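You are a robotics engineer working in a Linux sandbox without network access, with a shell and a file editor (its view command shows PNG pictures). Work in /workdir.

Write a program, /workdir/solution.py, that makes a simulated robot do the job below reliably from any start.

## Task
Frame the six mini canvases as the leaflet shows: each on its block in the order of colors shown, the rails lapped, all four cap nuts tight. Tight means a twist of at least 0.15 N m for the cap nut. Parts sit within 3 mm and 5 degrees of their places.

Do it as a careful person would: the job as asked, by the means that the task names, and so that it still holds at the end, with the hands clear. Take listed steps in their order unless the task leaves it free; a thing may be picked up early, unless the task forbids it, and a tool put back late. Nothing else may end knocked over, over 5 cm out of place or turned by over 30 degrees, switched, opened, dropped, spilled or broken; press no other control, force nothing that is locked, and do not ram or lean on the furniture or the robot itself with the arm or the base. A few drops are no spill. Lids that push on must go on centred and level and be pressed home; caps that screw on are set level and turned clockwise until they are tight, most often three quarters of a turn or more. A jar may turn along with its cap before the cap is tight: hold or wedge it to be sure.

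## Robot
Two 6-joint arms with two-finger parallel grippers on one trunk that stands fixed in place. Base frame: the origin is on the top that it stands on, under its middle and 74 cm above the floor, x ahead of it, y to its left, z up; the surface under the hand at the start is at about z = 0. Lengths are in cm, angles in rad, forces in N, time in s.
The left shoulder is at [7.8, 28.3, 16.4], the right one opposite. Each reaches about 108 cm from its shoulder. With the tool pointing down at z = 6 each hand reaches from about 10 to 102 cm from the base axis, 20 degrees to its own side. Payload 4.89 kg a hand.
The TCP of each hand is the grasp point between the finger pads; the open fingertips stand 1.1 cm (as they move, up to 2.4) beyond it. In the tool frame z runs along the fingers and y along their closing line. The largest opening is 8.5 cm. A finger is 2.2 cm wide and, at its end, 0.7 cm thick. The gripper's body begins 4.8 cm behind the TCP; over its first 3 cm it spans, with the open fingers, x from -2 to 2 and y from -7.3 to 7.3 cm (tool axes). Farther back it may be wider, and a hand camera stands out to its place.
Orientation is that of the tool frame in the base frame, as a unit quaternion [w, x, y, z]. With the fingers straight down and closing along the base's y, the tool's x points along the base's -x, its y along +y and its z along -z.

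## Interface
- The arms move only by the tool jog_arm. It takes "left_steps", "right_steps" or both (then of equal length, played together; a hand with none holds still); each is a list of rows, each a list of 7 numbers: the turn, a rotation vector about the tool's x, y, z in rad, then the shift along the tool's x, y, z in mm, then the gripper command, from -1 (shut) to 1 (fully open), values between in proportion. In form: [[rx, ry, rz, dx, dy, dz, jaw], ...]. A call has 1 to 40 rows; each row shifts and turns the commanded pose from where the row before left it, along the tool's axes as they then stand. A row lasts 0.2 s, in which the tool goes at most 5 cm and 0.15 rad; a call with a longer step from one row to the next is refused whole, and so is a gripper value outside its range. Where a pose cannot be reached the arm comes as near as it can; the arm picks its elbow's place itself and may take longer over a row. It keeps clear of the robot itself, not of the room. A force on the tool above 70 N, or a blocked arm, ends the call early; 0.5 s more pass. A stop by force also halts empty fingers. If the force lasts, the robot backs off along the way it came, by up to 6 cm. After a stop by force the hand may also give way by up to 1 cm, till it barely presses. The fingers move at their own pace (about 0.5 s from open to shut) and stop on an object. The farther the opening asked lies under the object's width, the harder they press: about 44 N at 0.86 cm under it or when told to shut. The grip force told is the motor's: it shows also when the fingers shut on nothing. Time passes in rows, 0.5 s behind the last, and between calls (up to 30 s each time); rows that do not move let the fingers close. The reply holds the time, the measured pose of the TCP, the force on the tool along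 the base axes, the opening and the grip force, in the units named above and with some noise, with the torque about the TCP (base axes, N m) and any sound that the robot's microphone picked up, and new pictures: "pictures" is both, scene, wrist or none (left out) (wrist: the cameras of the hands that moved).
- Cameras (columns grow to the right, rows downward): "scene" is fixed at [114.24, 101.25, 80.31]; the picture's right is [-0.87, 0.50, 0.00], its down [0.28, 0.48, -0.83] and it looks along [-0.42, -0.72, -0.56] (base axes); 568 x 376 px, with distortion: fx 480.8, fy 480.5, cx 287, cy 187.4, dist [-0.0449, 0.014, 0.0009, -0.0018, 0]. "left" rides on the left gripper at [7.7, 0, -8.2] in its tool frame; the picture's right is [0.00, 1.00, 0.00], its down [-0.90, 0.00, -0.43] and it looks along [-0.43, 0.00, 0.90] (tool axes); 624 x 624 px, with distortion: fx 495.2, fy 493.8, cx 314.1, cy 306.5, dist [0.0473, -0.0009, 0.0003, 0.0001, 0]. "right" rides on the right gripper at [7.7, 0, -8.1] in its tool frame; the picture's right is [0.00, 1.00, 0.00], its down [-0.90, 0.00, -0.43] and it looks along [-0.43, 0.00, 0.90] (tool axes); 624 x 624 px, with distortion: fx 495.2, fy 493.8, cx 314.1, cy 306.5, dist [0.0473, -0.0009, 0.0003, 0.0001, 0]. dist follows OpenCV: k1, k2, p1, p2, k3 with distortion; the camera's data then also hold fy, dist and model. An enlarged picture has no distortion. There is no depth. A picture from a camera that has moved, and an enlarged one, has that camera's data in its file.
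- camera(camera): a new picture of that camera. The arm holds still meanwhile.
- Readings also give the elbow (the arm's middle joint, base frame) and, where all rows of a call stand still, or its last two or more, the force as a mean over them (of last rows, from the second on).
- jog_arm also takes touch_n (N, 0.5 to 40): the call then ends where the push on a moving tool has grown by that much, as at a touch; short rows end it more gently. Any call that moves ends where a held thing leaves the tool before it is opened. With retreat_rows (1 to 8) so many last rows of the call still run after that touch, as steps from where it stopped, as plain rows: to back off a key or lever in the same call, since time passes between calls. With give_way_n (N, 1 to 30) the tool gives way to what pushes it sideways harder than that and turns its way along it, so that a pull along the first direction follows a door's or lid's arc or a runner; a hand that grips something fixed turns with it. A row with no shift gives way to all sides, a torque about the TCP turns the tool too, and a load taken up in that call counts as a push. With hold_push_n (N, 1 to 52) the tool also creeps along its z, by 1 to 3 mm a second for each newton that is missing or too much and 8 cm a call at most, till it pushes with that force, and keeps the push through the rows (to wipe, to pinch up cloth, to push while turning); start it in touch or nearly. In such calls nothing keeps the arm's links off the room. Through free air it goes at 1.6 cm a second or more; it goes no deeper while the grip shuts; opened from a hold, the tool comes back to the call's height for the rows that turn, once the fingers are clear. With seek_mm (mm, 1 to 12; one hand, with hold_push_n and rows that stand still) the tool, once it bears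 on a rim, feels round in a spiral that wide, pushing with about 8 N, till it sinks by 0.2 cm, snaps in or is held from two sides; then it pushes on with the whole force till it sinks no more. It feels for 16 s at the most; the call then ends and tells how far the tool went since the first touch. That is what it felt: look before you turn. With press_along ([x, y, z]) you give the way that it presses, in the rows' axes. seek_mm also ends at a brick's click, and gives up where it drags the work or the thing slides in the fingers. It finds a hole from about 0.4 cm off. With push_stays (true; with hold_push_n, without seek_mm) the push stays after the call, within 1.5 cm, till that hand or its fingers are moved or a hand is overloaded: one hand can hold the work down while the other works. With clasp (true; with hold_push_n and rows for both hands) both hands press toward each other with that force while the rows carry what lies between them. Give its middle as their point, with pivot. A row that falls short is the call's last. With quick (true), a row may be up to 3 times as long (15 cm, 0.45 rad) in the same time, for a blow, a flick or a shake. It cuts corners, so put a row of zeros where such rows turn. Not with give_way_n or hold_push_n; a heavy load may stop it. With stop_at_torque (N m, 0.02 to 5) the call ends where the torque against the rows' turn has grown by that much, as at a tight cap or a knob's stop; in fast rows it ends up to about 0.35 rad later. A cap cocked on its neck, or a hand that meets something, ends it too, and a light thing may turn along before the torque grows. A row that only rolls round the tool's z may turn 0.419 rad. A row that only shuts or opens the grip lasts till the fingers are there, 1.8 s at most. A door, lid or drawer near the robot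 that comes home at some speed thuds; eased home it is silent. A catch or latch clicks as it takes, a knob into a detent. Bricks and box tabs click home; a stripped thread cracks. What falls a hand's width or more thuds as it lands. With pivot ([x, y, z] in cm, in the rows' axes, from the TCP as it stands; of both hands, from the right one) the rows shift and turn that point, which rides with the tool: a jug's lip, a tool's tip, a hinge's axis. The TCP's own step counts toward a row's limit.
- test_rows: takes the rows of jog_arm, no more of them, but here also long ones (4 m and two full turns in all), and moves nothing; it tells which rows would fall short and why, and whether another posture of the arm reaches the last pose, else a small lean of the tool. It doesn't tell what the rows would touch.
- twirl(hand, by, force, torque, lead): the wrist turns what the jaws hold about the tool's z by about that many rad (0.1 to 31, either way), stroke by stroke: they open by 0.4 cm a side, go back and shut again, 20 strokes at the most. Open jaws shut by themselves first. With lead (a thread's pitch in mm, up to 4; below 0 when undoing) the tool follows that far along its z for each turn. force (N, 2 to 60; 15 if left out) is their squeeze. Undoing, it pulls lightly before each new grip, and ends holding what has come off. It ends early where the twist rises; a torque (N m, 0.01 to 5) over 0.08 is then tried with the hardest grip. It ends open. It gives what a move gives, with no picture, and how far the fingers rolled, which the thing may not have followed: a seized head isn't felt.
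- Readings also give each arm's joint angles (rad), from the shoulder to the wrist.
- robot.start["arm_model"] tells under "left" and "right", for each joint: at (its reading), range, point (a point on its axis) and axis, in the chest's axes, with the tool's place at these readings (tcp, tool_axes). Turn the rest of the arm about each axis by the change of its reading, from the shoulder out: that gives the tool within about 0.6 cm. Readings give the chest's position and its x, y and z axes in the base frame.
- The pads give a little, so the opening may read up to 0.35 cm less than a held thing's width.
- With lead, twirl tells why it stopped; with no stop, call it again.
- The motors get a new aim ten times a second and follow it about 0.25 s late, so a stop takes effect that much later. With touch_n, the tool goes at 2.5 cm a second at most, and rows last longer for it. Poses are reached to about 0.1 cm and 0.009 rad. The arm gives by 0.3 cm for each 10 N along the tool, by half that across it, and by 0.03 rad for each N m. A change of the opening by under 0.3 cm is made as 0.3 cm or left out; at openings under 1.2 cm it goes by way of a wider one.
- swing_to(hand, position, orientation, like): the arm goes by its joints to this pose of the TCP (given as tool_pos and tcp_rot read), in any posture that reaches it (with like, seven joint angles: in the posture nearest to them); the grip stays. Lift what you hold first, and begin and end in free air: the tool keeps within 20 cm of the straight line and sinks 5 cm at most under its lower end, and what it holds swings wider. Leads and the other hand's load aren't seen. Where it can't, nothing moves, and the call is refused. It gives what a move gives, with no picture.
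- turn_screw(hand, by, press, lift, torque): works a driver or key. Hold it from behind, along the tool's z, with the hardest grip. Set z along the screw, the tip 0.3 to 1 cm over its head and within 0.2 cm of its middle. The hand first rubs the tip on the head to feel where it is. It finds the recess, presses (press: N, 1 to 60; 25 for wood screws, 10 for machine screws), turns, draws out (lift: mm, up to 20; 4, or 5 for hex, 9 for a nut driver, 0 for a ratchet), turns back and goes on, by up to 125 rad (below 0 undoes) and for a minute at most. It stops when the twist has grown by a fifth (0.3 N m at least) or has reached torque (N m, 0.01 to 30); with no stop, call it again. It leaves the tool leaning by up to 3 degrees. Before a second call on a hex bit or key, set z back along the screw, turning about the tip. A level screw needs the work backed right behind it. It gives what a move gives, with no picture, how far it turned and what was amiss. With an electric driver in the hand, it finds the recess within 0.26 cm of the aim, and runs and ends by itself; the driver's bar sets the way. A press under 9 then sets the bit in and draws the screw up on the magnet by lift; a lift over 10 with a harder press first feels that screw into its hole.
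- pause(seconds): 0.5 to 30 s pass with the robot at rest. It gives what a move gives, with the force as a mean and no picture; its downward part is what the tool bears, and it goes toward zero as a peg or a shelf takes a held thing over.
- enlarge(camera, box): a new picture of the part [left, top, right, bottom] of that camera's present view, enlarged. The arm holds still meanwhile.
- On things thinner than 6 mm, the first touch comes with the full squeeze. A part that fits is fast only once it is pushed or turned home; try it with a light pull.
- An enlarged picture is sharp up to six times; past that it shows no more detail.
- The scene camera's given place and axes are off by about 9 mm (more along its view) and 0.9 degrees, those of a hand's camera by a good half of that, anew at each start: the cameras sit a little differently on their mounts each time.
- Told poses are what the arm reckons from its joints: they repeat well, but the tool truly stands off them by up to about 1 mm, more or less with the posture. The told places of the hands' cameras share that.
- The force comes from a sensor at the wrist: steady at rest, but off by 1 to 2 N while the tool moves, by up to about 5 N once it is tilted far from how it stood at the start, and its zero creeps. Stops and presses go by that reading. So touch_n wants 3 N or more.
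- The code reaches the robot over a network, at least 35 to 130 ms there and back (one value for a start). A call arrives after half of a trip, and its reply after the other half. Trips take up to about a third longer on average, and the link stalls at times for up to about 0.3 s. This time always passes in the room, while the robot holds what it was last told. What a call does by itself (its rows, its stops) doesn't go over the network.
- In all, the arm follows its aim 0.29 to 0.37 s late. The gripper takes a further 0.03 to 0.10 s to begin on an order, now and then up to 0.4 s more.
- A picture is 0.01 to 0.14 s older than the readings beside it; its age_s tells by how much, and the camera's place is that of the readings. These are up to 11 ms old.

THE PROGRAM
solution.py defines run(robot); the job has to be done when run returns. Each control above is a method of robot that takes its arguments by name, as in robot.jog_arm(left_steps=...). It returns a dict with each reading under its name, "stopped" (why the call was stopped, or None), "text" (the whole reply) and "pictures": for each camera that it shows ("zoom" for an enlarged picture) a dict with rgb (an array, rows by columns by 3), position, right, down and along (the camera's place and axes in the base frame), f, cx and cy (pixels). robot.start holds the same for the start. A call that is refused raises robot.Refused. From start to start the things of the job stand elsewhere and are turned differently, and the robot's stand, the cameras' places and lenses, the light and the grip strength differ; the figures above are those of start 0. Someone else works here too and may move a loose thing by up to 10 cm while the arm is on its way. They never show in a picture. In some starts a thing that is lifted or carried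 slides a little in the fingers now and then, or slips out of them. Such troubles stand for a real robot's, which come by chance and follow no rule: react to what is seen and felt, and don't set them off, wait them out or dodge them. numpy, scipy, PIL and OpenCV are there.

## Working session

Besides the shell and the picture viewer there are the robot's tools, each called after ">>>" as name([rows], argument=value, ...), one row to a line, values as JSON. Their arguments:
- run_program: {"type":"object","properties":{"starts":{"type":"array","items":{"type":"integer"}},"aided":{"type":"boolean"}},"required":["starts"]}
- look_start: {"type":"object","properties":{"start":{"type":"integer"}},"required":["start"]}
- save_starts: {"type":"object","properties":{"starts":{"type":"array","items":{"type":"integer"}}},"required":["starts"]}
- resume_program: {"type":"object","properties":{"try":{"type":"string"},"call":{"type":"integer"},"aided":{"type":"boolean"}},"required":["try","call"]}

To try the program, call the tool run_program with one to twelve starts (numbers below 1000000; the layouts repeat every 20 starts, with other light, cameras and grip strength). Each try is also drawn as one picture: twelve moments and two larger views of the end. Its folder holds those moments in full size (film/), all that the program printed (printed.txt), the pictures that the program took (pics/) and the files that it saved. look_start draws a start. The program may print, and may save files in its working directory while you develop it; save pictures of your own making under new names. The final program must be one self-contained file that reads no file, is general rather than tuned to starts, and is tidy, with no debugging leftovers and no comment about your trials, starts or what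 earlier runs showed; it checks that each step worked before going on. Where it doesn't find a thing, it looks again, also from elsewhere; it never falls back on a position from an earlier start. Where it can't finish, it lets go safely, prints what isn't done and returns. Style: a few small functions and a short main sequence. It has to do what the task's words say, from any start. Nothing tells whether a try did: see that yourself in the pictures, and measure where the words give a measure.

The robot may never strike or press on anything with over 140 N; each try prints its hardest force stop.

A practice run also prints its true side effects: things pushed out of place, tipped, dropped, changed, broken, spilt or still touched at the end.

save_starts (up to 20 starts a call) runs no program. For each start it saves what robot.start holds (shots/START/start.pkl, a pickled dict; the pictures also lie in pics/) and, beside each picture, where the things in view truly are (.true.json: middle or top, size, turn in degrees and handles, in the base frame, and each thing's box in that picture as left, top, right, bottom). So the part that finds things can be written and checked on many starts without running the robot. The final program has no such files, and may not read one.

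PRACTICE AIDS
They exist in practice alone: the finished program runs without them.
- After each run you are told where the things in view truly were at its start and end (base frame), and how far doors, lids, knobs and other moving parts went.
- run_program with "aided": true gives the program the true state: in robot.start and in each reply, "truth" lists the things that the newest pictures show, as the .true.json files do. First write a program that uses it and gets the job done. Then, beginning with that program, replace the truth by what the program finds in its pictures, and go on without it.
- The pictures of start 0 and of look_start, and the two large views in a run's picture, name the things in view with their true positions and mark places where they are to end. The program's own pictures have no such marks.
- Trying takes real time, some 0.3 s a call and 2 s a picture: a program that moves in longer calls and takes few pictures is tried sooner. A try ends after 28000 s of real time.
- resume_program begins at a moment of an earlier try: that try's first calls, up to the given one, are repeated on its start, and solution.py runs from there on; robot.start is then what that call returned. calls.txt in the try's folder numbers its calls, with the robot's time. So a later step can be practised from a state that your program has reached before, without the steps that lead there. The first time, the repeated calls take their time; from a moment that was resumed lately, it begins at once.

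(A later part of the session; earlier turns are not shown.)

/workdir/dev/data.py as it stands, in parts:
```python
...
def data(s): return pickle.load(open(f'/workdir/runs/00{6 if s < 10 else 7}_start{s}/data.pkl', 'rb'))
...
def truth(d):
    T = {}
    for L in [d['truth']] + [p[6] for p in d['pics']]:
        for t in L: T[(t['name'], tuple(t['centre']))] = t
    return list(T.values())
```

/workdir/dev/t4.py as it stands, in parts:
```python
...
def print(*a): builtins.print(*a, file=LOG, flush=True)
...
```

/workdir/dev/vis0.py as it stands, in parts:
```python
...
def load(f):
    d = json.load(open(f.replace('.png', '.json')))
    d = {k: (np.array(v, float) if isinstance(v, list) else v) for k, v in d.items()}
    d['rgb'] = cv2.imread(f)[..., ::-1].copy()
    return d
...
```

```bash
cd /workdir && ls && cat src/a_geometry.py
```

```text
dev
pics
runs
shots
solution.py
src
start0
"""Assemble the floater frame: six canvases, four lapped rails and four cap nuts.

Lengths are in cm, angles in rad. A pose is a 4 x 4 matrix in the base frame.
"""
from dataclasses import dataclass
from itertools import product

import cv2
import numpy as np
from scipy import ndimage
from scipy.optimize import least_squares, linear_sum_assignment
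from scipy.spatial.transform import Rotation

PI = np.pi
inv = np.linalg.inv


# ---------------------------------------------------------------- geometry

def shift(x=0.0, y=0.0, z=0.0):
    T = np.eye(4)
    T[:3, 3] = x, y, z
    return T


def turn(x=0.0, y=0.0, z=0.0):
    T = np.eye(4)
    T[:3, :3] = Rotation.from_rotvec([x, y, z]).as_matrix()
    return T


def flat(x, y, z, yaw=0.0):
    return shift(x, y, z) @ turn(z=yaw)


def carry(T, points):
    return np.asarray(points, float) @ T[:3, :3].T + T[:3, 3]


def rotvec(T):
    return Rotation.from_matrix(T[:3, :3]).as_rotvec()


def heading(T):
    return np.arctan2(T[1, 0], T[0, 0])


def lean(T):
    """The angle between a pose's z axis and the vertical."""
    return np.arccos(np.clip(T[2, 2], -1, 1))


def gap(A, B):
    return np.linalg.norm(A[:3, 3] - B[:3, 3])


def nudged(T, step, axes=np.eye(3)):
    """T shifted by step[:3] and turned about its origin by step[3:], both along these axes."""
    out = turn(*axes @ step[3:]) @ T
    out[:3, 3] = T[:3, 3] + axes @ step[:3]
    return out


def rectangle(length, width, z, x=0.0, y=0.0):
    return np.array([[-1, -1, 0], [1, -1, 0], [1, 1, 0], [-1, 1, 0]]) * [length / 2, width / 2, 0] + [x, y, z]


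def circle(radius, z, x=0.0, y=0.0, corners=20):
    angle = np.arange(corners) * 2 * PI / corners
    return np.c_[x + radius * np.cos(angle), y + radius * np.sin(angle), np.full(corners, z)]


def distance_to_boxes(points, boxes):
    """Signed distance of each point to the nearest of the boxes, given as (pose, half sizes)."""
    poses, halves = np.array([b[0] for b in boxes]), np.array([b[1] for b in boxes])
    out = np.abs((points[None] - poses[:, None, :3, 3]) @ poses[:, :3, :3]) - halves[:, None]
    return (np.linalg.norm(np.maximum(out, 0), axis=2) + np.minimum(out.max(2), 0)).min(0)


def hidden(points, eye, boxes):
    """Whether one of the boxes lies between each point and the eye."""
    out = np.zeros(len(points), bool)
    for pose, half in boxes:
        back = inv(pose)
        start = carry(back, points)
        way = carry(back, eye) - start + 1e-9
        a, b = (-np.array(half) - start) / way, (half - start) / way
        out |= np.maximum(np.minimum(a, b).max(1), 0) < np.minimum(np.maximum(a, b).min(1), 1)
    return out


# ---------------------------------------------------------------- the kit's shapes

def edges_of(*rings):
    """Edges (start, end, the two faces' normals) of the solid that these stacked polygons span."""
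    rings = np.array(rings, float)
    ahead = np.roll(rings, -1, 1)
    sides = np.cross(ahead[:-1] - rings[:-1], rings[1:] - rings[:-1])
    cap = np.cross(rings[0], ahead[0]).sum(0) * np.ones_like(rings[:1])
    faces = np.concatenate([-cap, sides, cap])
    faces /= np.linalg.norm(faces, axis=2, keepdims=True)
    around = np.stack([rings, ahead, faces[:-1], faces[1:]], 2)
    along = np.stack([rings[:-1], rings[1:], faces[1:-1], np.roll(faces[1:-1], 1, 1)], 2)
    return np.concatenate([around.reshape(-1, 4, 3), along.reshape(-1, 4, 3)])


def marking(ring, facing):
    """The edges of a hole or a line drawn on a face that looks up (1) or down (-1)."""
    normal = np.tile([0.0, 0.0, facing], (len(ring), 1))
    return np.stack([ring, np.roll(ring, -1, 0), normal, normal], 1)


class Shape:
    """Points along a solid's edges, for finding it in pictures, and boxes that fill it."""

    def __init__(self, edges, boxes, size):
        edges = np.concatenate(edges)
        lengths = np.linalg.norm(edges[:, 1] - edges[:, 0], axis=1)
        counts = np.maximum(1, np.round(5 * np.sqrt(lengths) - 1)).astype(int)
        share = np.concatenate([(np.arange(n) + 0.5) / n for n in counts])[:, None]
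        start, end, self.face_a, self.face_b = np.repeat(edges, counts, 0).transpose(1, 0, 2)
        self.points = start + share * (end - start)
        self.tangents = (end - start) / np.repeat(lengths, counts)[:, None]
        bend = (self.face_a * self.face_b).sum(1)
        self.crease = (bend < 0.85) | (bend > 0.9999)
        self.boxes = [(shift(*middle), np.array(sides) / 2) for middle, sides in boxes]
        self.size = np.array(size)

    def boxes_at(self, pose, grown=0.0):
        return [(pose @ T, half + grown) for T, half in self.boxes]


PLATE_TOP, BLOCK_TOP, STUD_TOP, TRAY_TOP = 1.4, 2.85, 4.3, 0.9
CANVAS_SEAT = 2.57
STUD_X, STUD_Y = 12.6, 10.2
BLOCKS = [(x, y) for y in (4.2, -4.2) for x in (-7.0, 0.0, 7.0)]
STUDS = list(product((-STUD_X, STUD_X), (-STUD_Y, STUD_Y)))
RAIL_WIDTH, RAIL_HEIGHT, HOLE_RADIUS = 2.2, 2.0, 0.38


def backboard_shape():
    edges = [edges_of(rectangle(27.4, 22.6, 0), rectangle(27.4, 22.6, PLATE_TOP))]
    boxes = [((0, 0, PLATE_TOP / 2), (27.4, 22.6, PLATE_TOP))]
    for x, y in BLOCKS:
        edges.append(edges_of(rectangle(2.85, 4.85, PLATE_TOP, x, y), rectangle(2.85, 4.85, 2.57, x, y),
                              rectangle(2.46, 4.46, BLOCK_TOP, x, y)))
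        boxes.append(((x, y, 2.0), (2.7, 4.7, 1.4)))
    for x, y in STUDS:
        edges.append(edges_of(*(circle(r, z, x, y, 12) for r, z in ((0.3, PLATE_TOP), (0.3, 4.1), (0.2, STUD_TOP)))))
        boxes.append(((x, y, STUD_TOP / 2), (0.45, 0.45, STUD_TOP)))
    return Shape(edges, boxes, (27.4, 22.6, STUD_TOP))


def canvas_shape():
    """Its long side lies along x."""
    edges = [edges_of(rectangle(7, 5, -0.6), rectangle(7, 5, 0.6)), marking(rectangle(5, 3, -0.6), -1),
             marking(rectangle(6, 4, -0.6), -1)]
    return Shape(edges, [((0, 0, 0), (7, 5, 1.2))], (7, 5, 1.2))


def rail_shape(hole_x, lap_side):
    """A rail along x whose laps are its lower (-1) or upper (1) half."""
    end, step, h = hole_x + RAIL_WIDTH / 2, hole_x - RAIL_WIDTH / 2, lap_side * RAIL_HEIGHT / 2
    outline = np.array([(-end, h), (end, h), (end, 0), (step, 0), (step, -h), (-step, -h), (-step, 0), (-end, 0)])
    rings = [np.insert(outline[::lap_side], 1, y, axis=1) for y in (-RAIL_WIDTH / 2, RAIL_WIDTH / 2)]
    edges = [edges_of(*rings)]
    for x in (-hole_x, hole_x):
        edges += [marking(circle(HOLE_RADIUS, z, x), facing) for z, facing in ((h, lap_side), (0, -lap_side))]
    boxes = [((0, 0, 0), (2 * step, RAIL_WIDTH, RAIL_HEIGHT)), ((0, 0, h / 2), (2 * end, RAIL_WIDTH, abs(h)))]
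    return Shape(edges, boxes, (2 * end, RAIL_WIDTH, RAIL_HEIGHT))


def nut_shape():
    """Its thread opens downward."""
    rings = [circle(r, z) for r, z in ((0.92, -0.7), (1.0, -0.6), (1.0, 0.6), (0.92, 0.7))]
    return Shape([edges_of(*rings), marking(circle(0.35, -0.7), -1)], [((0, 0, 0), (1.8, 1.8, 1.4))], (2.06, 2.06, 1.4))


BACKBOARD, CANVAS, NUT = backboard_shape(), canvas_shape(), nut_shape()
LONG_RAIL, SHORT_RAIL = rail_shape(STUD_X, -1), rail_shape(STUD_Y, 1)

# The leaflet's frame lies in the middle of its sheet, with x to the reader's right and y up the page.
LEAFLET_WIDTH, LEAFLET_HEIGHT, LEAFLET_SLOPE = 42.0, 30.6, np.radians(60)
LEAFLET = Shape([marking(rectangle(LEAFLET_WIDTH, LEAFLET_HEIGHT, 0), 1)],
                [((0, 0, -0.2), (LEAFLET_WIDTH, LEAFLET_HEIGHT, 0.3))], (LEAFLET_WIDTH, LEAFLET_HEIGHT, 0.3))


@dataclass(eq=False)
class Thing:
    name: str
    shape: Shape
    pose: np.ndarray
    score: float = 0.0

    def boxes(self, grown=0.0):
        return self.shape.boxes_at(self.pose, grown)


def boxes_of(things, grown=0.0):
    return [box for thing in things for box in thing.boxes(grown)]


# ---------------------------------------------------------------- the gripper's shape

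CAMERA_IN_TOOL = shift(7.7, 0, -8.2) @ turn(y=-0.446) @ turn(z=PI / 2)
FULL_OPENING = 8.5


def tip_reach(opening):
    """How far the fingertips stand beyond the TCP; the fingers swing on 5.75 cm links."""
    return np.sqrt(5.75 ** 2 - (opening / 2 - 0.55) ** 2) - 3.3


def finger_boxes(opening):
    tip, boxes = tip_reach(opening), []
    for side in (-1, 1):
        for thick, wide, start, end in ((0.75, 2.2, 0, 4), (1.25, 2.0, 0.7, 4), (1.9, 2.7, 3, 6), (3.6, 4, 4.2, 9)):
            boxes.append((shift(0, side * (opening + thick) / 2, tip - (start + end) / 2),
                          np.array([wide, thick, end - start]) / 2))
    return boxes
```

```bash
cd /workdir && cat src/b_vision.py && cat dev/common.py dev/data.py dev/t_cal.py dev/lib0.py dev/t4.py
```

```text
# ---------------------------------------------------------------- pictures

class Camera:
    """What is learnt about a camera: how it sits off its told place, and its colour cast."""

    def __init__(self):
        self.offset = np.eye(4)
        self.cast = np.zeros(2)


class View:
    """A picture, with the pose of the camera and the fingers that stand in it."""

    def __init__(self, picture, camera, tool=None, opening=FULL_OPENING):
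        self.camera, self.tool = camera, tool
        self.image = cv2.GaussianBlur(picture["rgb"].astype(np.float32), (0, 0), 0.7)
        self.told = shift(*picture["position"])
        self.told[:3, :3] = Rotation.from_matrix(np.c_[picture["right"], picture["down"], picture["along"]]).as_matrix()
        self.focal = np.array([picture["f"], picture.get("fy", picture["f"])])
        self.centre = np.array([picture["cx"], picture["cy"]])
        self.dist = picture.get("dist", np.zeros(5))
        self.fingers = [] if tool is None else [(tool @ T, half + 0.1) for T, half in finger_boxes(opening)]

    @property
    def pose(self):
        return self.told @ self.camera.offset

    def project(self, points, pose=None):
        local = carry(inv(self.pose if pose is None else pose), points)
        depth = np.maximum(local[..., 2], 0.1)
        x, y = local[..., 0] / depth, local[..., 1] / depth
        k1, k2, p1, p2, k3 = self.dist
        r2 = np.minimum(x * x + y * y, 2)
        radial = 1 + r2 * (k1 + r2 * (k2 + r2 * k3))
        return np.stack([x * radial + 2 * p1 * x * y + p2 * (r2 + 2 * x * x),
                         y * radial + 2 * p2 * x * y + p1 * (r2 + 2 * y * y)], -1) * self.focal + self.centre

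    def shows(self, points, boxes=()):
        pixels = self.project(points)
        inside = ((pixels > 4) & (pixels < np.array(self.image.shape[1::-1]) - 5)).all(1)
        inside[inside] = ~hidden(points[inside], self.pose[:3, 3], [*self.fingers, *boxes])
        return inside

    def sample(self, pixels):
        pixels = pixels.astype(np.float32)
        return cv2.remap(self.image, pixels[..., 0], pixels[..., 1], cv2.INTER_LINEAR, borderMode=cv2.BORDER_REPLICATE)

    def colours(self, points):
        """Warmth (yellow against blue), redness (red against green) and lightness at rows of points."""
        r, g, b = np.moveaxis(np.log(self.sample(self.project(points)) + 10), -1, 0)
        return np.stack([(r + g) / 2 - b - self.camera.cast[0], r - g - self.camera.cast[1], (r + g + b) / 3], -1)


# ---------------------------------------------------------------- fitting a shape to the edges in pictures

PROFILE_STEP = 0.5


def visible_edges(view, shape, pose, boxes):
    """The edge points that the view shows (shape's frame), their normals in the picture, and which are outline."""
    sight = carry(inv(pose), view.pose[:3, 3]) - shape.points
    front_a, front_b = (sight * shape.face_a).sum(1) > 0, (sight * shape.face_b).sum(1) > 0
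    outline = front_a != front_b
    keep = outline | (front_a & shape.crease)
    keep[keep] = view.shows(carry(pose, shape.points[keep]), [*shape.boxes_at(pose, -0.08), *boxes])
    points = shape.points[keep]
    pixels = view.project(carry(pose, points))
    along = view.project(carry(pose, points + 0.01 * shape.tangents[keep])) - pixels
    normals = along[:, ::-1] * [1, -1] / (np.linalg.norm(along, axis=1, keepdims=True) + 1e-9)
    outward = view.project(carry(pose, points + 0.01 * (shape.face_a + shape.face_b)[keep])) - pixels
    return points, normals * np.where((normals * outward).sum(1, keepdims=True) < 0, -1, 1), outline[keep]


def edge_evidence(view, pixels, normals, outline, reach):
    """How much the picture looks like an edge (0 to 1) at each step along each normal."""
    steps = np.arange(-reach - 8, reach + 8.1, PROFILE_STEP)
    lines = pixels[:, None] + normals[:, None] * steps[:, None]
    across = normals[:, None, ::-1] * [1, -1]
    profile = sum(view.sample(lines + k * across) for k in (-1.3, 0, 1.3)) / 3
    level = ndimage.uniform_filter1d(profile, 13, axis=1) + 20
    slope = np.linalg.norm(np.gradient(profile, PROFILE_STEP, axis=1) / level, axis=2)
    peak = ndimage.maximum_filter1d(slope, 7, axis=1) + 1e-6
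    beyond = np.roll(ndimage.uniform_filter1d(slope, 7, axis=1), -10, axis=1) * outline[:, None]
    evidence = (slope / peak) ** 2 * peak ** 2 / (peak ** 2 + 0.04 ** 2 + 2 * beyond ** 2)
    return (evidence * np.where(outline, 1.0, 0.6)[:, None])[:, 16:-16]


def edge_problem(shape, pose, views, boxes, spread, axes):
    """For all visible edge points: how each moves along its normal with the pose, and the evidence there."""
    found = []
    for view in views:
        points, normals, outline = visible_edges(view, shape, pose, boxes)
        if len(points):
            pixels = view.project(carry(pose, points))
            moves = [view.project(carry(nudged(pose, 1e-3 * unit, axes), points)) - pixels for unit in np.eye(6)]
            found.append((view, pixels, normals, outline, (np.array(moves) * normals).sum(2).T * 1e3))
    if not found:
        return np.zeros((0, 6)), np.zeros((0, 1)), np.zeros(0)
    motion = np.concatenate([f[4] for f in found])
    reach = int(np.clip(2.2 * np.percentile(np.linalg.norm(motion * spread, axis=1), 90) + 3, 4, 70))
    evidence = np.concatenate([edge_evidence(*f[:4], reach) for f in found])
    return motion, evidence, np.where(np.concatenate([f[3] for f in found]), 1.0, 0.6)


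def search_step(motion, evidence, spread, rng):
    """The change of pose that gathers most evidence, by ever narrower random search."""
    rows, middle = np.arange(len(motion)), evidence.shape[1] // 2
    mean, scale = np.zeros(6), np.diag(spread)
    for _ in range(6):
        trials = mean + rng.standard_normal((400, 6)) @ scale.T
        blur = 0.25 * np.median(np.linalg.norm(motion @ scale, axis=1)) / PROFILE_STEP
        soft = ndimage.gaussian_filter1d(evidence, max(blur, 1.0), axis=1)
        columns = np.clip(np.round(trials @ motion.T / PROFILE_STEP).astype(int) + middle, 0, 2 * middle)
        best = trials[np.argsort(-soft[rows, columns].sum(1))[:30]]
        mean = best[:10].mean(0)
        scale = np.linalg.cholesky(np.cov(best.T) + np.diag(0.03 * spread + 1e-6) ** 2)
    return mean


def polish_step(motion, evidence, spread):
    """The change of pose that lays each edge point on the nearest edge in the picture."""
    steps = (np.arange(evidence.shape[1]) - evidence.shape[1] // 2) * PROFILE_STEP
    change = np.zeros(6)
    for window in np.geomspace(1.5, 0.7, 12):
        pull = evidence * np.exp(-0.5 * ((steps - (motion @ change)[:, None]) / window) ** 2)
        weight = pull.sum(1) + 1e-9
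        target = pull @ steps / weight
        change = np.linalg.solve(motion.T * weight @ motion + np.diag(5 / (spread + 1e-6) ** 2),
                                 motion.T @ (weight * target))
    return change


def fit(thing, views, spread, others=(), axes=np.eye(3), rounds=(1, 0.35)):
    """The thing moved to where the views show it, searching about `spread` (x, y, z and three turns) far.

    Its score is the share of its edges that the pictures confirm.
    """
    spread, pose, boxes = np.array(spread, float), thing.pose, boxes_of(others, 0.05)
    rng = np.random.default_rng(0)
    for share in (*rounds, 0, 0):
        motion, evidence, worth = edge_problem(thing.shape, pose, views, boxes, spread * share, axes)
        if len(motion) < 20:
            return Thing(thing.name, thing.shape, pose)
        step = search_step(motion, evidence, spread * share, rng) if share else polish_step(motion, evidence, spread)
        pose = nudged(pose, step, axes)
    middle = evidence.shape[1] // 2
    return Thing(thing.name, thing.shape, pose, evidence[:, middle - 2:middle + 3].max(1).sum() / worth.sum())


def best(things):
    return max(things, key=lambda thing: thing.score, default=None)


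def calibrate(camera, views, board):
    """Learn the camera's offset and colour cast from views of the bare backboard; gives the board and the misfit."""
    sightings = []
    for view in views:
        seen = fit(board, [view], (0.7, 0.7, 0.5, 0.01, 0.01, 0.03), rounds=(1, 0.4, 0.15))
        if seen.score > 0.5:
            points, normals, _ = visible_edges(view, BACKBOARD, seen.pose, [])
            sightings.append((view, points, normals, view.project(carry(seen.pose, points))))
    if len(sightings) < max(4, len(views) - 1):
        return board, np.inf

    def misfit(x):
        pose, offset = nudged(board.pose, x[:6]), nudged(np.eye(4), x[6:])
        edges = [((view.project(carry(pose, points), view.told @ offset) - pixels) * normals).sum(1)
                 / np.sqrt(len(points)) / 0.12 for view, points, normals, pixels in sightings]
        return np.concatenate([*edges, [pose[2, 3] / 0.06], pose[2, :2] / 0.002, x[6:9] / 0.5, x[9:] / 0.015])

    result = least_squares(misfit, np.zeros(12), x_scale=[1, 1, 1, 0.03, 0.03, 0.03] * 2)
    pose, camera.offset = nudged(board.pose, result.x[:6]), nudged(np.eye(4), result.x[6:])
    bare = carry(pose, [[(x, y, PLATE_TOP) for x in (-3.5, 3.5) for y in np.linspace(-8, 8, 17)]])
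    camera.cast = camera.cast + np.median([view.colours(bare)[0, :, :2] for view in views], axis=(0, 1))
    return Thing("backboard", BACKBOARD, flat(*pose[:2, 3], 0, heading(pose)), 1.0), 0.12 * np.sqrt(2 * result.cost / len(sightings))


# ---------------------------------------------------------------- finding things on the table

class Overhead:
    """The views merged into a map of colours, as seen from above at one height."""
    CELL, CORNER, CELLS = 0.25, np.array([24.0, -60.0]), (248, 496)

    def __init__(self, views, height):
        grid = np.dstack([np.indices(self.CELLS).transpose(1, 2, 0) * self.CELL + self.CORNER, np.full(self.CELLS, height)])
        self.grid, total, count = grid, np.zeros(grid.shape, np.float32), np.zeros(self.CELLS, np.float32)
        for view in views:
            shown = view.shows(grid.reshape(-1, 3)).reshape(self.CELLS)
            total += view.colours(grid) * shown[..., None]
            count += shown
        self.known = count > 0
        self.colours = total / np.maximum(count, 1)[..., None]
        self.colours[~self.known] = np.median(self.colours[self.known], axis=0)

    def smooth(self, image, width):
        return cv2.GaussianBlur(image, (0, 0), width / self.CELL)

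    def match(self, likeness, patches, yaw_step, apart, count, least):
        """The best places (x, y, yaw) for a pattern of patches (x, y, length, width, weight) on the map."""
        radius = int(max(np.hypot(abs(x) + a / 2, abs(y) + b / 2) for x, y, a, b, _ in patches) / self.CELL) + 1
        cells = np.dstack([*np.indices((2 * radius + 1,) * 2) - radius, np.zeros((2 * radius + 1,) * 2)]) * self.CELL
        yaws, scores = np.arange(0, PI, yaw_step), []
        for yaw in yaws:
            local, kernel = carry(turn(z=-yaw), cells)[..., :2], 0
            for x, y, a, b, weight in patches:
                cover = np.clip((np.array([a, b]) / 2 - np.abs(local - [x, y])) / self.CELL + 0.5, 0, 1).prod(2)
                kernel = kernel + weight * cover / cover.sum()
            scores.append(cv2.filter2D(likeness.astype(np.float32), -1, kernel) * self.known)
        top, which, places = np.max(scores, 0), np.argmax(scores, 0), []
        while len(places) < count and top.max() > least:
            cell = np.unravel_index(top.argmax(), top.shape)
            x, y, yaw = *self.grid[cell][:2], yaws[which[cell]]
            places.append((x, y, yaw, top.max()))
            top[(np.abs(carry(inv(flat(x, y, 0, yaw)), self.grid)[..., :2]) < apart).all(2)] = 0
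        return places


def surround(length, width, band, weight):
    """Patches that frame a rectangle."""
    return [(s * (length + band) / 2, 0, band, width, weight / 4) for s in (-1, 1)] + \
           [(0, s * (width + band) / 2, length, band, weight / 4) for s in (-1, 1)]


def spot_backboard(views):
    """Rough poses of the backboard, by the dark grid that stays bare between the blocks or canvases."""
    top = Overhead(views, 2.2)
    warmth, redness, light = top.colours.transpose(2, 0, 1)
    table = np.median(top.colours[top.known], axis=0)
    dark = np.clip((table[2] + 0.2 - light) / 0.4, 0, 1) * np.clip(1.5 - np.hypot(warmth, redness) / 0.3, 0, 1)
    patches = [(x, 0, 1.6, 17, 0.2) for x in (-10.5, -3.5, 3.5, 10.5)] + [(0, 0, 22, 1.0, 0.2)]
    patches += [(x, y, 2.6, 4.6, -1 / 6) for x, y in BLOCKS]
    return [flat(x, y, 0, yaw) for x, y, yaw, _ in top.match(dark, patches, 0.05, (3, 3), 3, 0.2)]
import sys, glob, time, os
sys.path.insert(0, '/workdir/dev')
from data import *; from mont import mont
exec(compile(''.join(open(f).read() for f in sorted(glob.glob('/workdir/src/[a-y]_*.py'))), 'sol', 'exec'))
np.set_printoptions(precision=3, suppress=True, linewidth=170)
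def mkview(p, cam):
    T = shift(*p[2]); T[:3, :3] = p[3]
    return View(p[5], cam, T, p[4])
def draw(view, things, scale=1.0, fingers=False, others=()):
    im = cv2.resize(np.clip(view.image, 0, 255).astype(np.uint8)[..., ::-1], None, fx=scale, fy=scale, interpolation=cv2.INTER_CUBIC)
    for t in things:
        pts, n, o = visible_edges(view, t.shape, t.pose, boxes_of(others))
        for u, k in zip((view.project(carry(t.pose, pts)) + .5) * scale - .5, o):
            cv2.circle(im, tuple(np.round(u * 16).astype(int).tolist()), 12, (0, 255, 0) if k else (255, 0, 255), -1, cv2.LINE_AA, 4)
        u = view.project(t.pose[:3, 3]) * scale
        if np.abs(u).max() < 3000: cv2.putText(im, f'{t.name} {t.score:.2f}', tuple(u.astype(int).tolist()), 0, .4, (255, 255, 255), 1)
    if fingers:
        for T, h in view.fingers:
            P = carry(T, np.array(list(product((-1, 1), repeat=3))) * (h - .1))
            cv2.polylines(im, [cv2.convexHull((view.project(P) * scale).astype(np.int32))], True, (0, 200, 255), 1)
    return im
import pickle
def data(s): return pickle.load(open(f'/workdir/runs/00{6 if s < 10 else 7}_start{s}/data.pkl', 'rb'))
def pics(d, hand, tag): return [p for p in d['pics'] if p[0] == hand and p[1].startswith(tag)]
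def truth(d):
    T = {}
    for L in [d['truth']] + [p[6] for p in d['pics']]:
        for t in L: T[(t['name'], tuple(t['centre']))] = t
    return list(T.values())
from common import *
out = {}
for s in map(int, sys.argv[1:]) if sys.argv[1:] else range(20):
    d = data(s); B = [t for t in d['truth'] if 'backb' in t['name']][0]
    for h in ('right', 'left'):
        t0 = time.time(); cam = Camera()
        v0 = [mkview(p, cam) for p in pics(d, h, 'board')]
        c = spot_backboard(v0)
        b = best(fit(Thing('backboard', BACKBOARD, T), v0, (.7, .7, .3, .005, .005, .04)) for T in c[:1])
        t1 = time.time()
        b2, mis = calibrate(cam, v0 + [mkview(p, cam) for p in pics(d, h, 'cal')], b)
        out[s, h] = (cam.offset, cam.cast, b2.pose)
        print(s, h, len(c), f'{b.score:.2f} mis {mis:.2f}', b2.pose[:2, 3] - B['centre'][:2], f"{(np.degrees(heading(b2.pose)) - B['yaw'] + 90) % 180 - 90:.2f}", cam.offset[:3, 3], rotvec(cam.offset), cam.cast, f'{t1-t0:.1f} {time.time()-t1:.1f}')
if not sys.argv[1:]: pickle.dump(out, open('/workdir/dev/cal.pkl', 'wb'))
import numpy as np, cv2, pickle
from scipy.spatial.transform import Rotation as Rot
np.set_printoptions(precision=3, suppress=True, linewidth=160)
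DOWN = np.diag([-1.0, 1.0, -1.0])
def rz(a): return Rot.from_rotvec([0, 0, a]).as_matrix()
def down(yaw=0.0, pitch=0.0, roll=0.0):
    return rz(np.radians(yaw)) @ DOWN @ Rot.from_euler('y', pitch, degrees=True).as_matrix() @ Rot.from_euler('x', roll, degrees=True).as_matrix()
class Hand:
    def __init__(s, robot, name):
        s.robot, s.name, s.jaw = robot, name, 1.0
        s.read(robot.start); s.cp, s.cR = s.p.copy(), s.R.copy()
    def read(s, r):
        s.r = r
        s.p = np.array(r[s.name + '_tool_pos'], float)
        q = r[s.name + '_tcp_rot']; s.R = Rot.from_quat([*q[1:], q[0]]).as_matrix()
        s.w = r[s.name + '_gripper_width']; s.F = np.array(r[s.name + '_wrist_force'])
        return r
    def rows(s, p, R, step=4.0, jaw=None):
        p = np.array(p, float)
        rv = Rot.from_matrix(s.cR.T @ R).as_rotvec()
        n = int(max(1, np.ceil(np.linalg.norm(p - s.cp) / step), np.ceil(np.linalg.norm(rv) / 0.14)))
        out = []
        for i in range(n):
            Ri = s.cR @ Rot.from_rotvec(rv * i / n).as_matrix()
            out.append([*map(float, rv / n), *map(float, Ri.T @ (p - s.cp) / n * 10), float(s.jaw)])
        return out
    def go(s, p, R=None, step=4.0, width=None, **kw):
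        if width is not None: s.jaw = float(np.clip(width / 8.5 * 2 - 1, -1, 1))
        R = s.cR if R is None else R
        rows = s.rows(p, R, step)
        for i in range(0, len(rows), 40):
            r = s.read(s.robot.jog_arm(**{s.name + '_steps': rows[i:i + 40]}, **kw))
        if r['stopped']: s.cp, s.cR = s.p.copy(), s.R.copy()
        else: s.cp, s.cR = np.array(p, float), R
        print(s.name, 'go', np.array(p, float), '->', s.p, 'drot', Rot.from_matrix(R.T @ s.R).as_rotvec(), 'w', s.w, 'F', s.F, 't', r['time'], r['stopped'] or '')
        return r
    def look(s): return s.robot.camera(camera=s.name)
    def zoom(s, pt, half):
        pic = s.look()['pictures'][s.name]
        u = proj(pic, pt)
        return s.robot.enlarge(camera=s.name, box=[int(u[0] - half), int(u[1] - half), int(u[0] + half), int(u[1] + half)])
def proj(pic, P):
    d = np.array(P, float) - pic['position']
    return np.array([pic['cx'] + pic['f'] * d @ pic['right'] / (d @ pic['along']), pic['cy'] + pic['f'] * d @ pic['down'] / (d @ pic['along'])])
import builtins, json
LOG = open('log.txt', 'w')
def print(*a): builtins.print(*a, file=LOG, flush=True)
def aim(h, pt, dist, R, **kw):
    cam = np.array([7.7, 0, -8.2]); al = np.array([-0.431, 0, 0.902])
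    return h.go(np.array(pt) - R @ (cam + al * dist), R, **kw)
def run(robot):
    L, R = Hand(robot, 'left'), Hand(robot, 'right')
    T = robot.start['truth']
    B = np.array([t for t in T if 'backboard' in t['name']][0]['centre'])
    out = {'truth': T, 'pics': []}
    def snap(h, tag):
        r = h.r
        out['pics'].append((h.name, tag, h.p.copy(), h.R.copy(), h.w, r['pictures'][h.name], r['truth']))
    L.go([55, 42, 32], down(0)); R.go([55, -42, 32], down(0))
    for h, s, Z in ((R, -1, np.array([55, -28, 1.])), (L, 1, np.array([58, 32, 1.]))):
        for k, d in enumerate([(0, 0), (-7, 7 * s), (7, -7 * s)]):
            aim(h, Z + [d[0], d[1], 0], 42, down(0, 25), pictures='wrist'); snap(h, f'zone{k}')
        aim(h, [55, 1, 1], 44, down(0, 25), pictures='wrist'); snap(h, 'board')
        for k, (yaw, pitch, roll, d) in enumerate([(-75, 15, 0, 28), (0, 0, 20, 24), (0, 20, -20, 24), (75, 15, 0, 28)]):
            Rm = down(yaw, pitch, roll)
            aim(h, B + Rm @ np.array([-0.1 * d, 0, 0]), d, Rm, pictures='wrist'); snap(h, f'cal{k}')
        h.go([55, 42 * s, 32], down(0))
    out['scene'] = robot.camera(camera='scene')['pictures']['scene']
    pic = out['scene']
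    u = proj(pic, [27, 2, 13]); d = np.linalg.norm(pic['position'] - [27, 2, 13]); w = 36 * pic['f'] / d
    out['leaf'] = robot.enlarge(camera='scene', box=[int(max(0, u[0] - w)), int(max(0, u[1] - w * .66)), int(min(567, u[0] + w)), int(u[1] + w * .66)])['pictures']['zoom']
    pickle.dump(out, open('data.pkl', 'wb'))
```

View /workdir/start0/pics/000_scene.png

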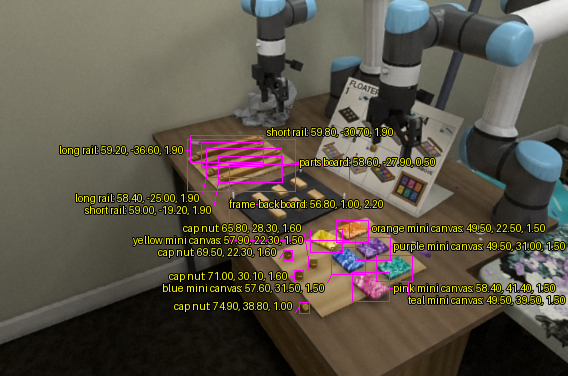

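```bash
cd /workdir && nproc && free -g | head -2 && ls runs runs/005_start0 && cat runs/005_start0/calls.txt | head -50 && python3 -c "
import pickle,json
d=pickle.load(open('shots/0/start.pkl','rb'))
print(d.keys()); print(json.dumps(d['arm_model']))
print(d['text'])
" && head -60 dev/truth.txt
```

```text
2
               total        used        free      shared  buff/cache   available
Mem:               3           0           3           0           0           3
runs:
002_start7
003_start0
004_start0
005_start0
006_start0
006_start1
006_start2
006_start3
006_start4
006_start5
006_start6
006_start7
006_start8
006_start9
007_start10
007_start11
007_start12
007_start13
007_start14
007_start15
007_start16
007_start17
007_start18
007_start19

runs/005_start0:
calls.txt
film
film.png
pics
printed.txt
solution.py
1 1.5 s jog_arm
2 3.5 s jog_arm
3 4.7 s jog_arm
4 5.8 s jog_arm
5 7.0 s jog_arm
6 10.5 s jog_arm
7 11.5 s jog_arm
8 13.1 s jog_arm
9 14.9 s jog_arm
10 16.1 s jog_arm
11 19.5 s jog_arm
12 21.1 s jog_arm
13 22.3 s jog_arm
14 23.5 s jog_arm
15 24.7 s jog_arm
16 26.4 s jog_arm
17 27.4 s jog_arm
18 29.6 s jog_arm
19 30.8 s jog_arm
20 31.9 s jog_arm
21 34.2 s jog_arm
22 35.4 s jog_arm
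23 36.5 s jog_arm
24 37.7 s jog_arm
25 41.8 s jog_arm
26 43.7 s jog_arm
27 46.1 s jog_arm
28 47.3 s jog_arm
29 48.4 s jog_arm
30 50.8 s jog_arm
31 52.0 s jog_arm
32 53.1 s jog_arm
33 54.3 s jog_arm
34 57.3 s jog_arm
35 58.3 s jog_arm
36 59.9 s jog_arm
37 61.1 s jog_arm
38 62.1 s jog_arm
39 65.0 s jog_arm
40 66.2 s jog_arm
41 67.4 s jog_arm
42 68.6 s jog_arm
43 71.7 s jog_arm
44 72.6 s jog_arm
45 74.2 s jog_arm
46 75.4 s jog_arm
47 76.4 s jog_arm
48 79.4 s jog_arm
49 80.9 s jog_arm
50 82.1 s jog_arm
dict_keys(['stopped', 'text', 'time', 'left_tool_pos', 'left_tcp_rot', 'left_wrist_force', 'left_ft_torque', 'left_gripper_width', 'left_gripper_force', 'left_joint angles', 'left_elbow', 'right_tool_pos', 'right_tcp_rot', 'right_wrist_force', 'right_ft_torque', 'right_gripper_width', 'right_gripper_force', 'right_joint angles', 'right_elbow', 'chest position', 'chest axes', 'pictures', 'arm_model'])
{"left": {"at": [-0.12793, -0.12671, 0.0, 1.74027, 1.61356, 1.57062, -0.12811], "range": [[-2.96706, 2.96706], [-1.65806, 1.95477], [0.0, 0.0], [0.03491, 2.86234], [-1.15192, 4.76475], [-2.96706, 2.96706], [-3.05433, 3.05433]], "point": [[6.0, 42.0, 0.0], [7.76, 28.31, 0.0], [7.76, 28.31, 0.0], [0.76, 40.62, 42.16], [39.61, 45.62, 40.49], [41.23, 33.02, 40.49], [51.15, 34.3, 30.49]], "axis": [[0.0, 0.0, -1.0], [-0.1276, 0.9918, 0.0], [0.0, 0.0, 0.0], [-0.1276, 0.9918, 0.0], [0.1276, -0.9918, 0.0], [0.9918, 0.1276, 0.0001], [-0.0001, 0.0001, 1.0]], "slides": [false, false, false, false, false, false, false], "tcp": [51.15, 34.3, 16.28], "tool_axes": [[-1.0, 0.0002, -0.0001], [0.0002, 1.0, -0.0001], [0.0001, -0.0001, -1.0]]}, "right": {"at": [0.3269, 0.18239, 0.0, 1.57795, 1.75877, 1.57062, 0.32568], "range": [[-2.96706, 2.96706], [-1.65806, 1.95477], [0.0, 0.0], [0.03491, 2.86234],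 [-1.15192, 4.76475], [-2.96706, 2.96706], [-3.05433, 3.05433]], "point": [[6.0, -42.0, 0.0], [1.57, -28.93, 0.0], [1.57, -28.93, 0.0], [13.08, -38.86, 41.8], [49.54, -26.5, 34.41], [45.46, -14.47, 34.41], [54.91, -11.26, 24.39]], "axis": [[0.0, 0.0, 1.0], [-0.3212, 0.947, 0.0], [0.0, 0.0, 0.0], [-0.3212, 0.947, 0.0], [0.3212, -0.947, 0.0], [-0.947, -0.3212, 0.0017], [-0.0016, -0.0003, -1.0]], "slides": [false, false, false, false, false, false, false], "tcp": [54.89, -11.27, 10.19], "tool_axes": [[-1.0, -0.0012, 0.0016], [-0.0012, 1.0, -0.0003], [-0.0016, -0.0003, -1.0]]}}
time: 0.0
left_tool_pos: [51.17, 34.3, 32.7]
left_tcp_rot: [0.0, 0.0, 1.0, 0.0]
left_wrist_force: [0.0, 0.0, 0.0]
left_ft_torque: [0.0, 0.0, 0.0]
left_gripper_width: 8.52
left_gripper_force: 0.0
left_joint angles: [-0.127, -0.127, 0.0, 1.74, 1.614, 1.571, -0.127]
left_elbow: [0.79, 40.6, 58.62]
right_tool_pos: [54.89, -11.29, 26.59]
right_tcp_rot: [-0.001, -0.001, 1.0, 0.0]
right_wrist_force: [0.0, 0.0, 0.0]
right_ft_torque: [0.0, 0.0, 0.0]
right_gripper_width: 8.52
right_gripper_force: 0.0
right_joint angles: [0.326, 0.183, 0.0, 1.578, 1.759, 1.571, 0.326]
right_elbow: [13.11, -38.9, 58.2]
chest position: [-0.01, -0.01, 16.41]
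chest axes: [[1.0, 0.0, 0.0], [0.0, 1.0, 0.0], [0.0, 0.0, 1.0]]
== start 0
   frame backboard [56.8, 1.0, 2.2] [27.4, 22.6, 4.3] -174.0 0 
   long rail [59.2, -36.6, 1.9] [27.4, 2.2, 2.0] -176.0 0 
   short rail [59.8, -30.7, 1.9] [22.6, 2.2, 2.0] -176.0 0 
   long rail [58.4, -25.0, 1.9] [27.4, 2.2, 2.0] -176.0 0 
   short rail [59.0, -19.2, 1.9] [22.6, 2.2, 2.0] -176.0 0 
   purple mini canvas [49.5, 31.0, 1.5] [5.0, 7.0, 1.2] 90.0 0 
   pink mini canvas [58.4, 41.4, 1.5] [5.0, 7.0, 1.2] 8.0 0 
   orange mini canvas [49.5, 22.5, 1.5] [5.0, 7.0, 1.2] 90.0 0 
   yellow mini canvas [57.9, 22.3, 1.5] [5.0, 7.0, 1.2] -157.0 0 
   teal mini canvas [49.5, 39.5, 1.5] [5.0, 7.0, 1.2] 90.0 0 
   blue mini canvas [57.6, 31.5, 1.5] [5.0, 7.0, 1.2] 3.0 0 
   cap nut [69.5, 22.3, 1.6] [2.1, 2.0, 1.4] 90.0 0 
   cap nut [65.8, 28.3, 1.6] [2.1, 2.0, 1.4] 125.0 0 
   cap nut [71.0, 30.1, 1.6] [2.1, 2.0, 1.4] 101.0 0 
   cap nut [74.9, 38.8, 1.0] [2.1, 2.0, 1.4] 91.0 90 
   parts board [58.6, -27.9, 0.5] [23.0, 29.0, 0.9] 94.0 0 
== start 1
   frame backboard [50.2, 0.6, 2.2] [27.4, 22.6, 4.3] -12.0 0 
   long rail [49.3, -37.6, 1.9] [27.4, 2.2, 2.0] 170.0 0 
   short rail [51.3, -32.1, 1.9] [22.6, 2.2, 2.0] 170.0 0 
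   long rail [51.3, -26.2, 1.9] [27.4, 2.2, 2.0] 170.0 0 
   short rail [48.0, -20.1, 1.9] [22.6, 2.2, 2.0] -12.0 0 
   purple mini canvas [44.5, 31.0, 1.5] [5.0, 7.0, 1.2] 90.0 0 
   pink mini canvas [55.5, 39.5, 1.5] [5.0, 7.0, 1.2] 90.0 0 
   orange mini canvas [46.7, 20.1, 1.5] [5.0, 7.0, 1.2] -18.0 0 
   yellow mini canvas [58.7, 19.4, 1.5] [5.0, 7.0, 1.2] -91.0 0 
   teal mini canvas [44.5, 39.5, 1.5] [5.0, 7.0, 1.2] 90.0 0 
   blue mini canvas [54.0, 30.7, 1.5] [5.0, 7.0, 1.2] 175.0 0 
   cap nut [67.6, 35.8, 1.6] [2.1, 2.0, 1.4] 93.0 0 
   cap nut [69.9, 24.0, 1.0] [2.1, 2.0, 1.4] 85.0 90 
   cap nut [62.4, 30.1, 1.6] [2.1, 2.0, 1.4] -66.0 0 
   cap nut [59.9, 34.3, 1.6] [2.1, 2.0, 1.4] 125.0 0 
   parts board [50.8, -29.1, 0.5] [23.0, 29.0, 0.9] 80.0 0 
== start 2
   frame backboard [58.5, 0.1, 2.2] [27.4, 22.6, 4.3] 77.0 0 
   long rail [54.6, -40.0, 1.9] [27.4, 2.2, 2.0] -180.0 0 
   short rail [57.7, -33.1, 1.9] [22.6, 2.2, 2.0] -179.0 0 
   long rail [56.6, -27.3, 1.9] [27.4, 2.2, 2.0] -179.0 0 
   short rail [57.5, -21.5, 1.9] [22.6, 2.2, 2.0] -179.0 0 
   purple mini canvas [44.5, 31.0, 1.5] [5.0, 7.0, 1.2] 90.0 0 
   pink mini canvas [55.5, 39.5, 1.5] [5.0, 7.0, 1.2] 90.0 0 
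   orange mini canvas [45.7, 20.7, 1.5] [5.0, 7.0, 1.2] -178.0 0 
   yellow mini canvas [55.5, 22.5, 1.5] [5.0, 7.0, 1.2] 90.0 0 
   teal mini canvas [46.6, 38.8, 1.5] [5.0, 7.0, 1.2] -80.0 0 
   blue mini canvas [56.9, 30.8, 1.5] [5.0, 7.0, 1.2] -176.0 0 
   cap nut [66.1, 17.1, 1.0] [2.1, 2.0, 1.4] -5.0 90 
   cap nut [64.5, 28.1, 1.6] [2.1, 2.0, 1.4] 90.0 0 
   cap nut [62.1, 20.9, 1.6] [2.1, 2.0, 1.4] 164.0 0 
   cap nut [63.8, 38.1, 1.6] [2.1, 2.0, 1.4] -153.0 0 
   parts board [56.6, -30.2, 0.5] [23.0, 29.0, 0.9] 91.0 0 
== start 3
   frame backboard [47.6, 3.5, 2.2] [27.4, 22.6, 4.3] 90.0 0 
   long rail [48.9, -39.3, 1.9] [27.4, 2.2, 2.0] -9.0 0 
   short rail [54.2, -32.3, 1.9] [22.6, 2.2, 2.0] 177.0 0 
   long rail [53.5, -26.5, 1.9] [27.4, 2.2, 2.0] 177.0 0 
   short rail [54.8, -15.1, 1.1] [22.6, 2.2, 2.0] -5.0 90 
   pink mini canvas [55.5, 39.5, 1.5] [5.0, 7.0, 1.2] 90.0 0 
   orange mini canvas [46.4, 23.4, 1.5] [5.0, 7.0, 1.2] 91.0 0 
   yellow mini canvas [55.5, 22.5, 1.5] [5.0, 7.0, 1.2] 90.0 0 
```

```bash
cd /workdir && cat dev/mont.py && python3 - <<'E'
import sys; sys.path.insert(0,'dev')
from data import *
import numpy as np, cv2
names={}
ims=[]
for s in range(20):
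    d=data(s)
    for t in truth(d):
        if not any(k in t['name'] for k in ('canvas','rail','nut')):
            names.setdefault(t['name'],[]).append((s,t['centre'],t['size'],t['yaw']))
    ims.append(cv2.resize(d['scene']['rgb'][40:376,100:568,::-1],(390,280),interpolation=cv2.INTER_AREA))
for k,v in names.items():
    print(k,len(v))
    if 'leaf' in k or 'backb' in k:
        for x in v: print('   ',x)
cv2.imwrite('dev/v.png',np.vstack([np.hstack(ims[i:i+4]) for i in range(0,20,4)]))
E
```

```text
import sys, cv2, numpy as np, glob
def mont(files, out='dev/v.png', cols=3, size=None):
    ims = [cv2.imread(f) if isinstance(f, str) else f for f in files]
    if size: ims = [cv2.resize(i, (size, int(size * i.shape[0] / i.shape[1])), interpolation=cv2.INTER_AREA if size < i.shape[1] else cv2.INTER_CUBIC) for i in ims]
    H = max(i.shape[0] for i in ims); W = max(i.shape[1] for i in ims)
    rows = (len(ims) + cols - 1) // cols
    M = np.zeros((H * rows, W * cols, 3), np.uint8)
    for k, i in enumerate(ims):
        y, x = k // cols * H, k % cols * W
        M[y:y + i.shape[0], x:x + i.shape[1]] = i
        if isinstance(files[k], str): cv2.putText(M, files[k].split('/')[-1], (x + 3, y + 14), 0, 0.45, (0, 255, 255), 1)
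    cv2.imwrite(out, M)
if __name__ == '__main__':
    mont(sys.argv[3:], cols=int(sys.argv[1]), size=int(sys.argv[2]) or None)Traceback (most recent call last):
  File "<stdin>", line 10, in <module>
KeyError: 'size'
```

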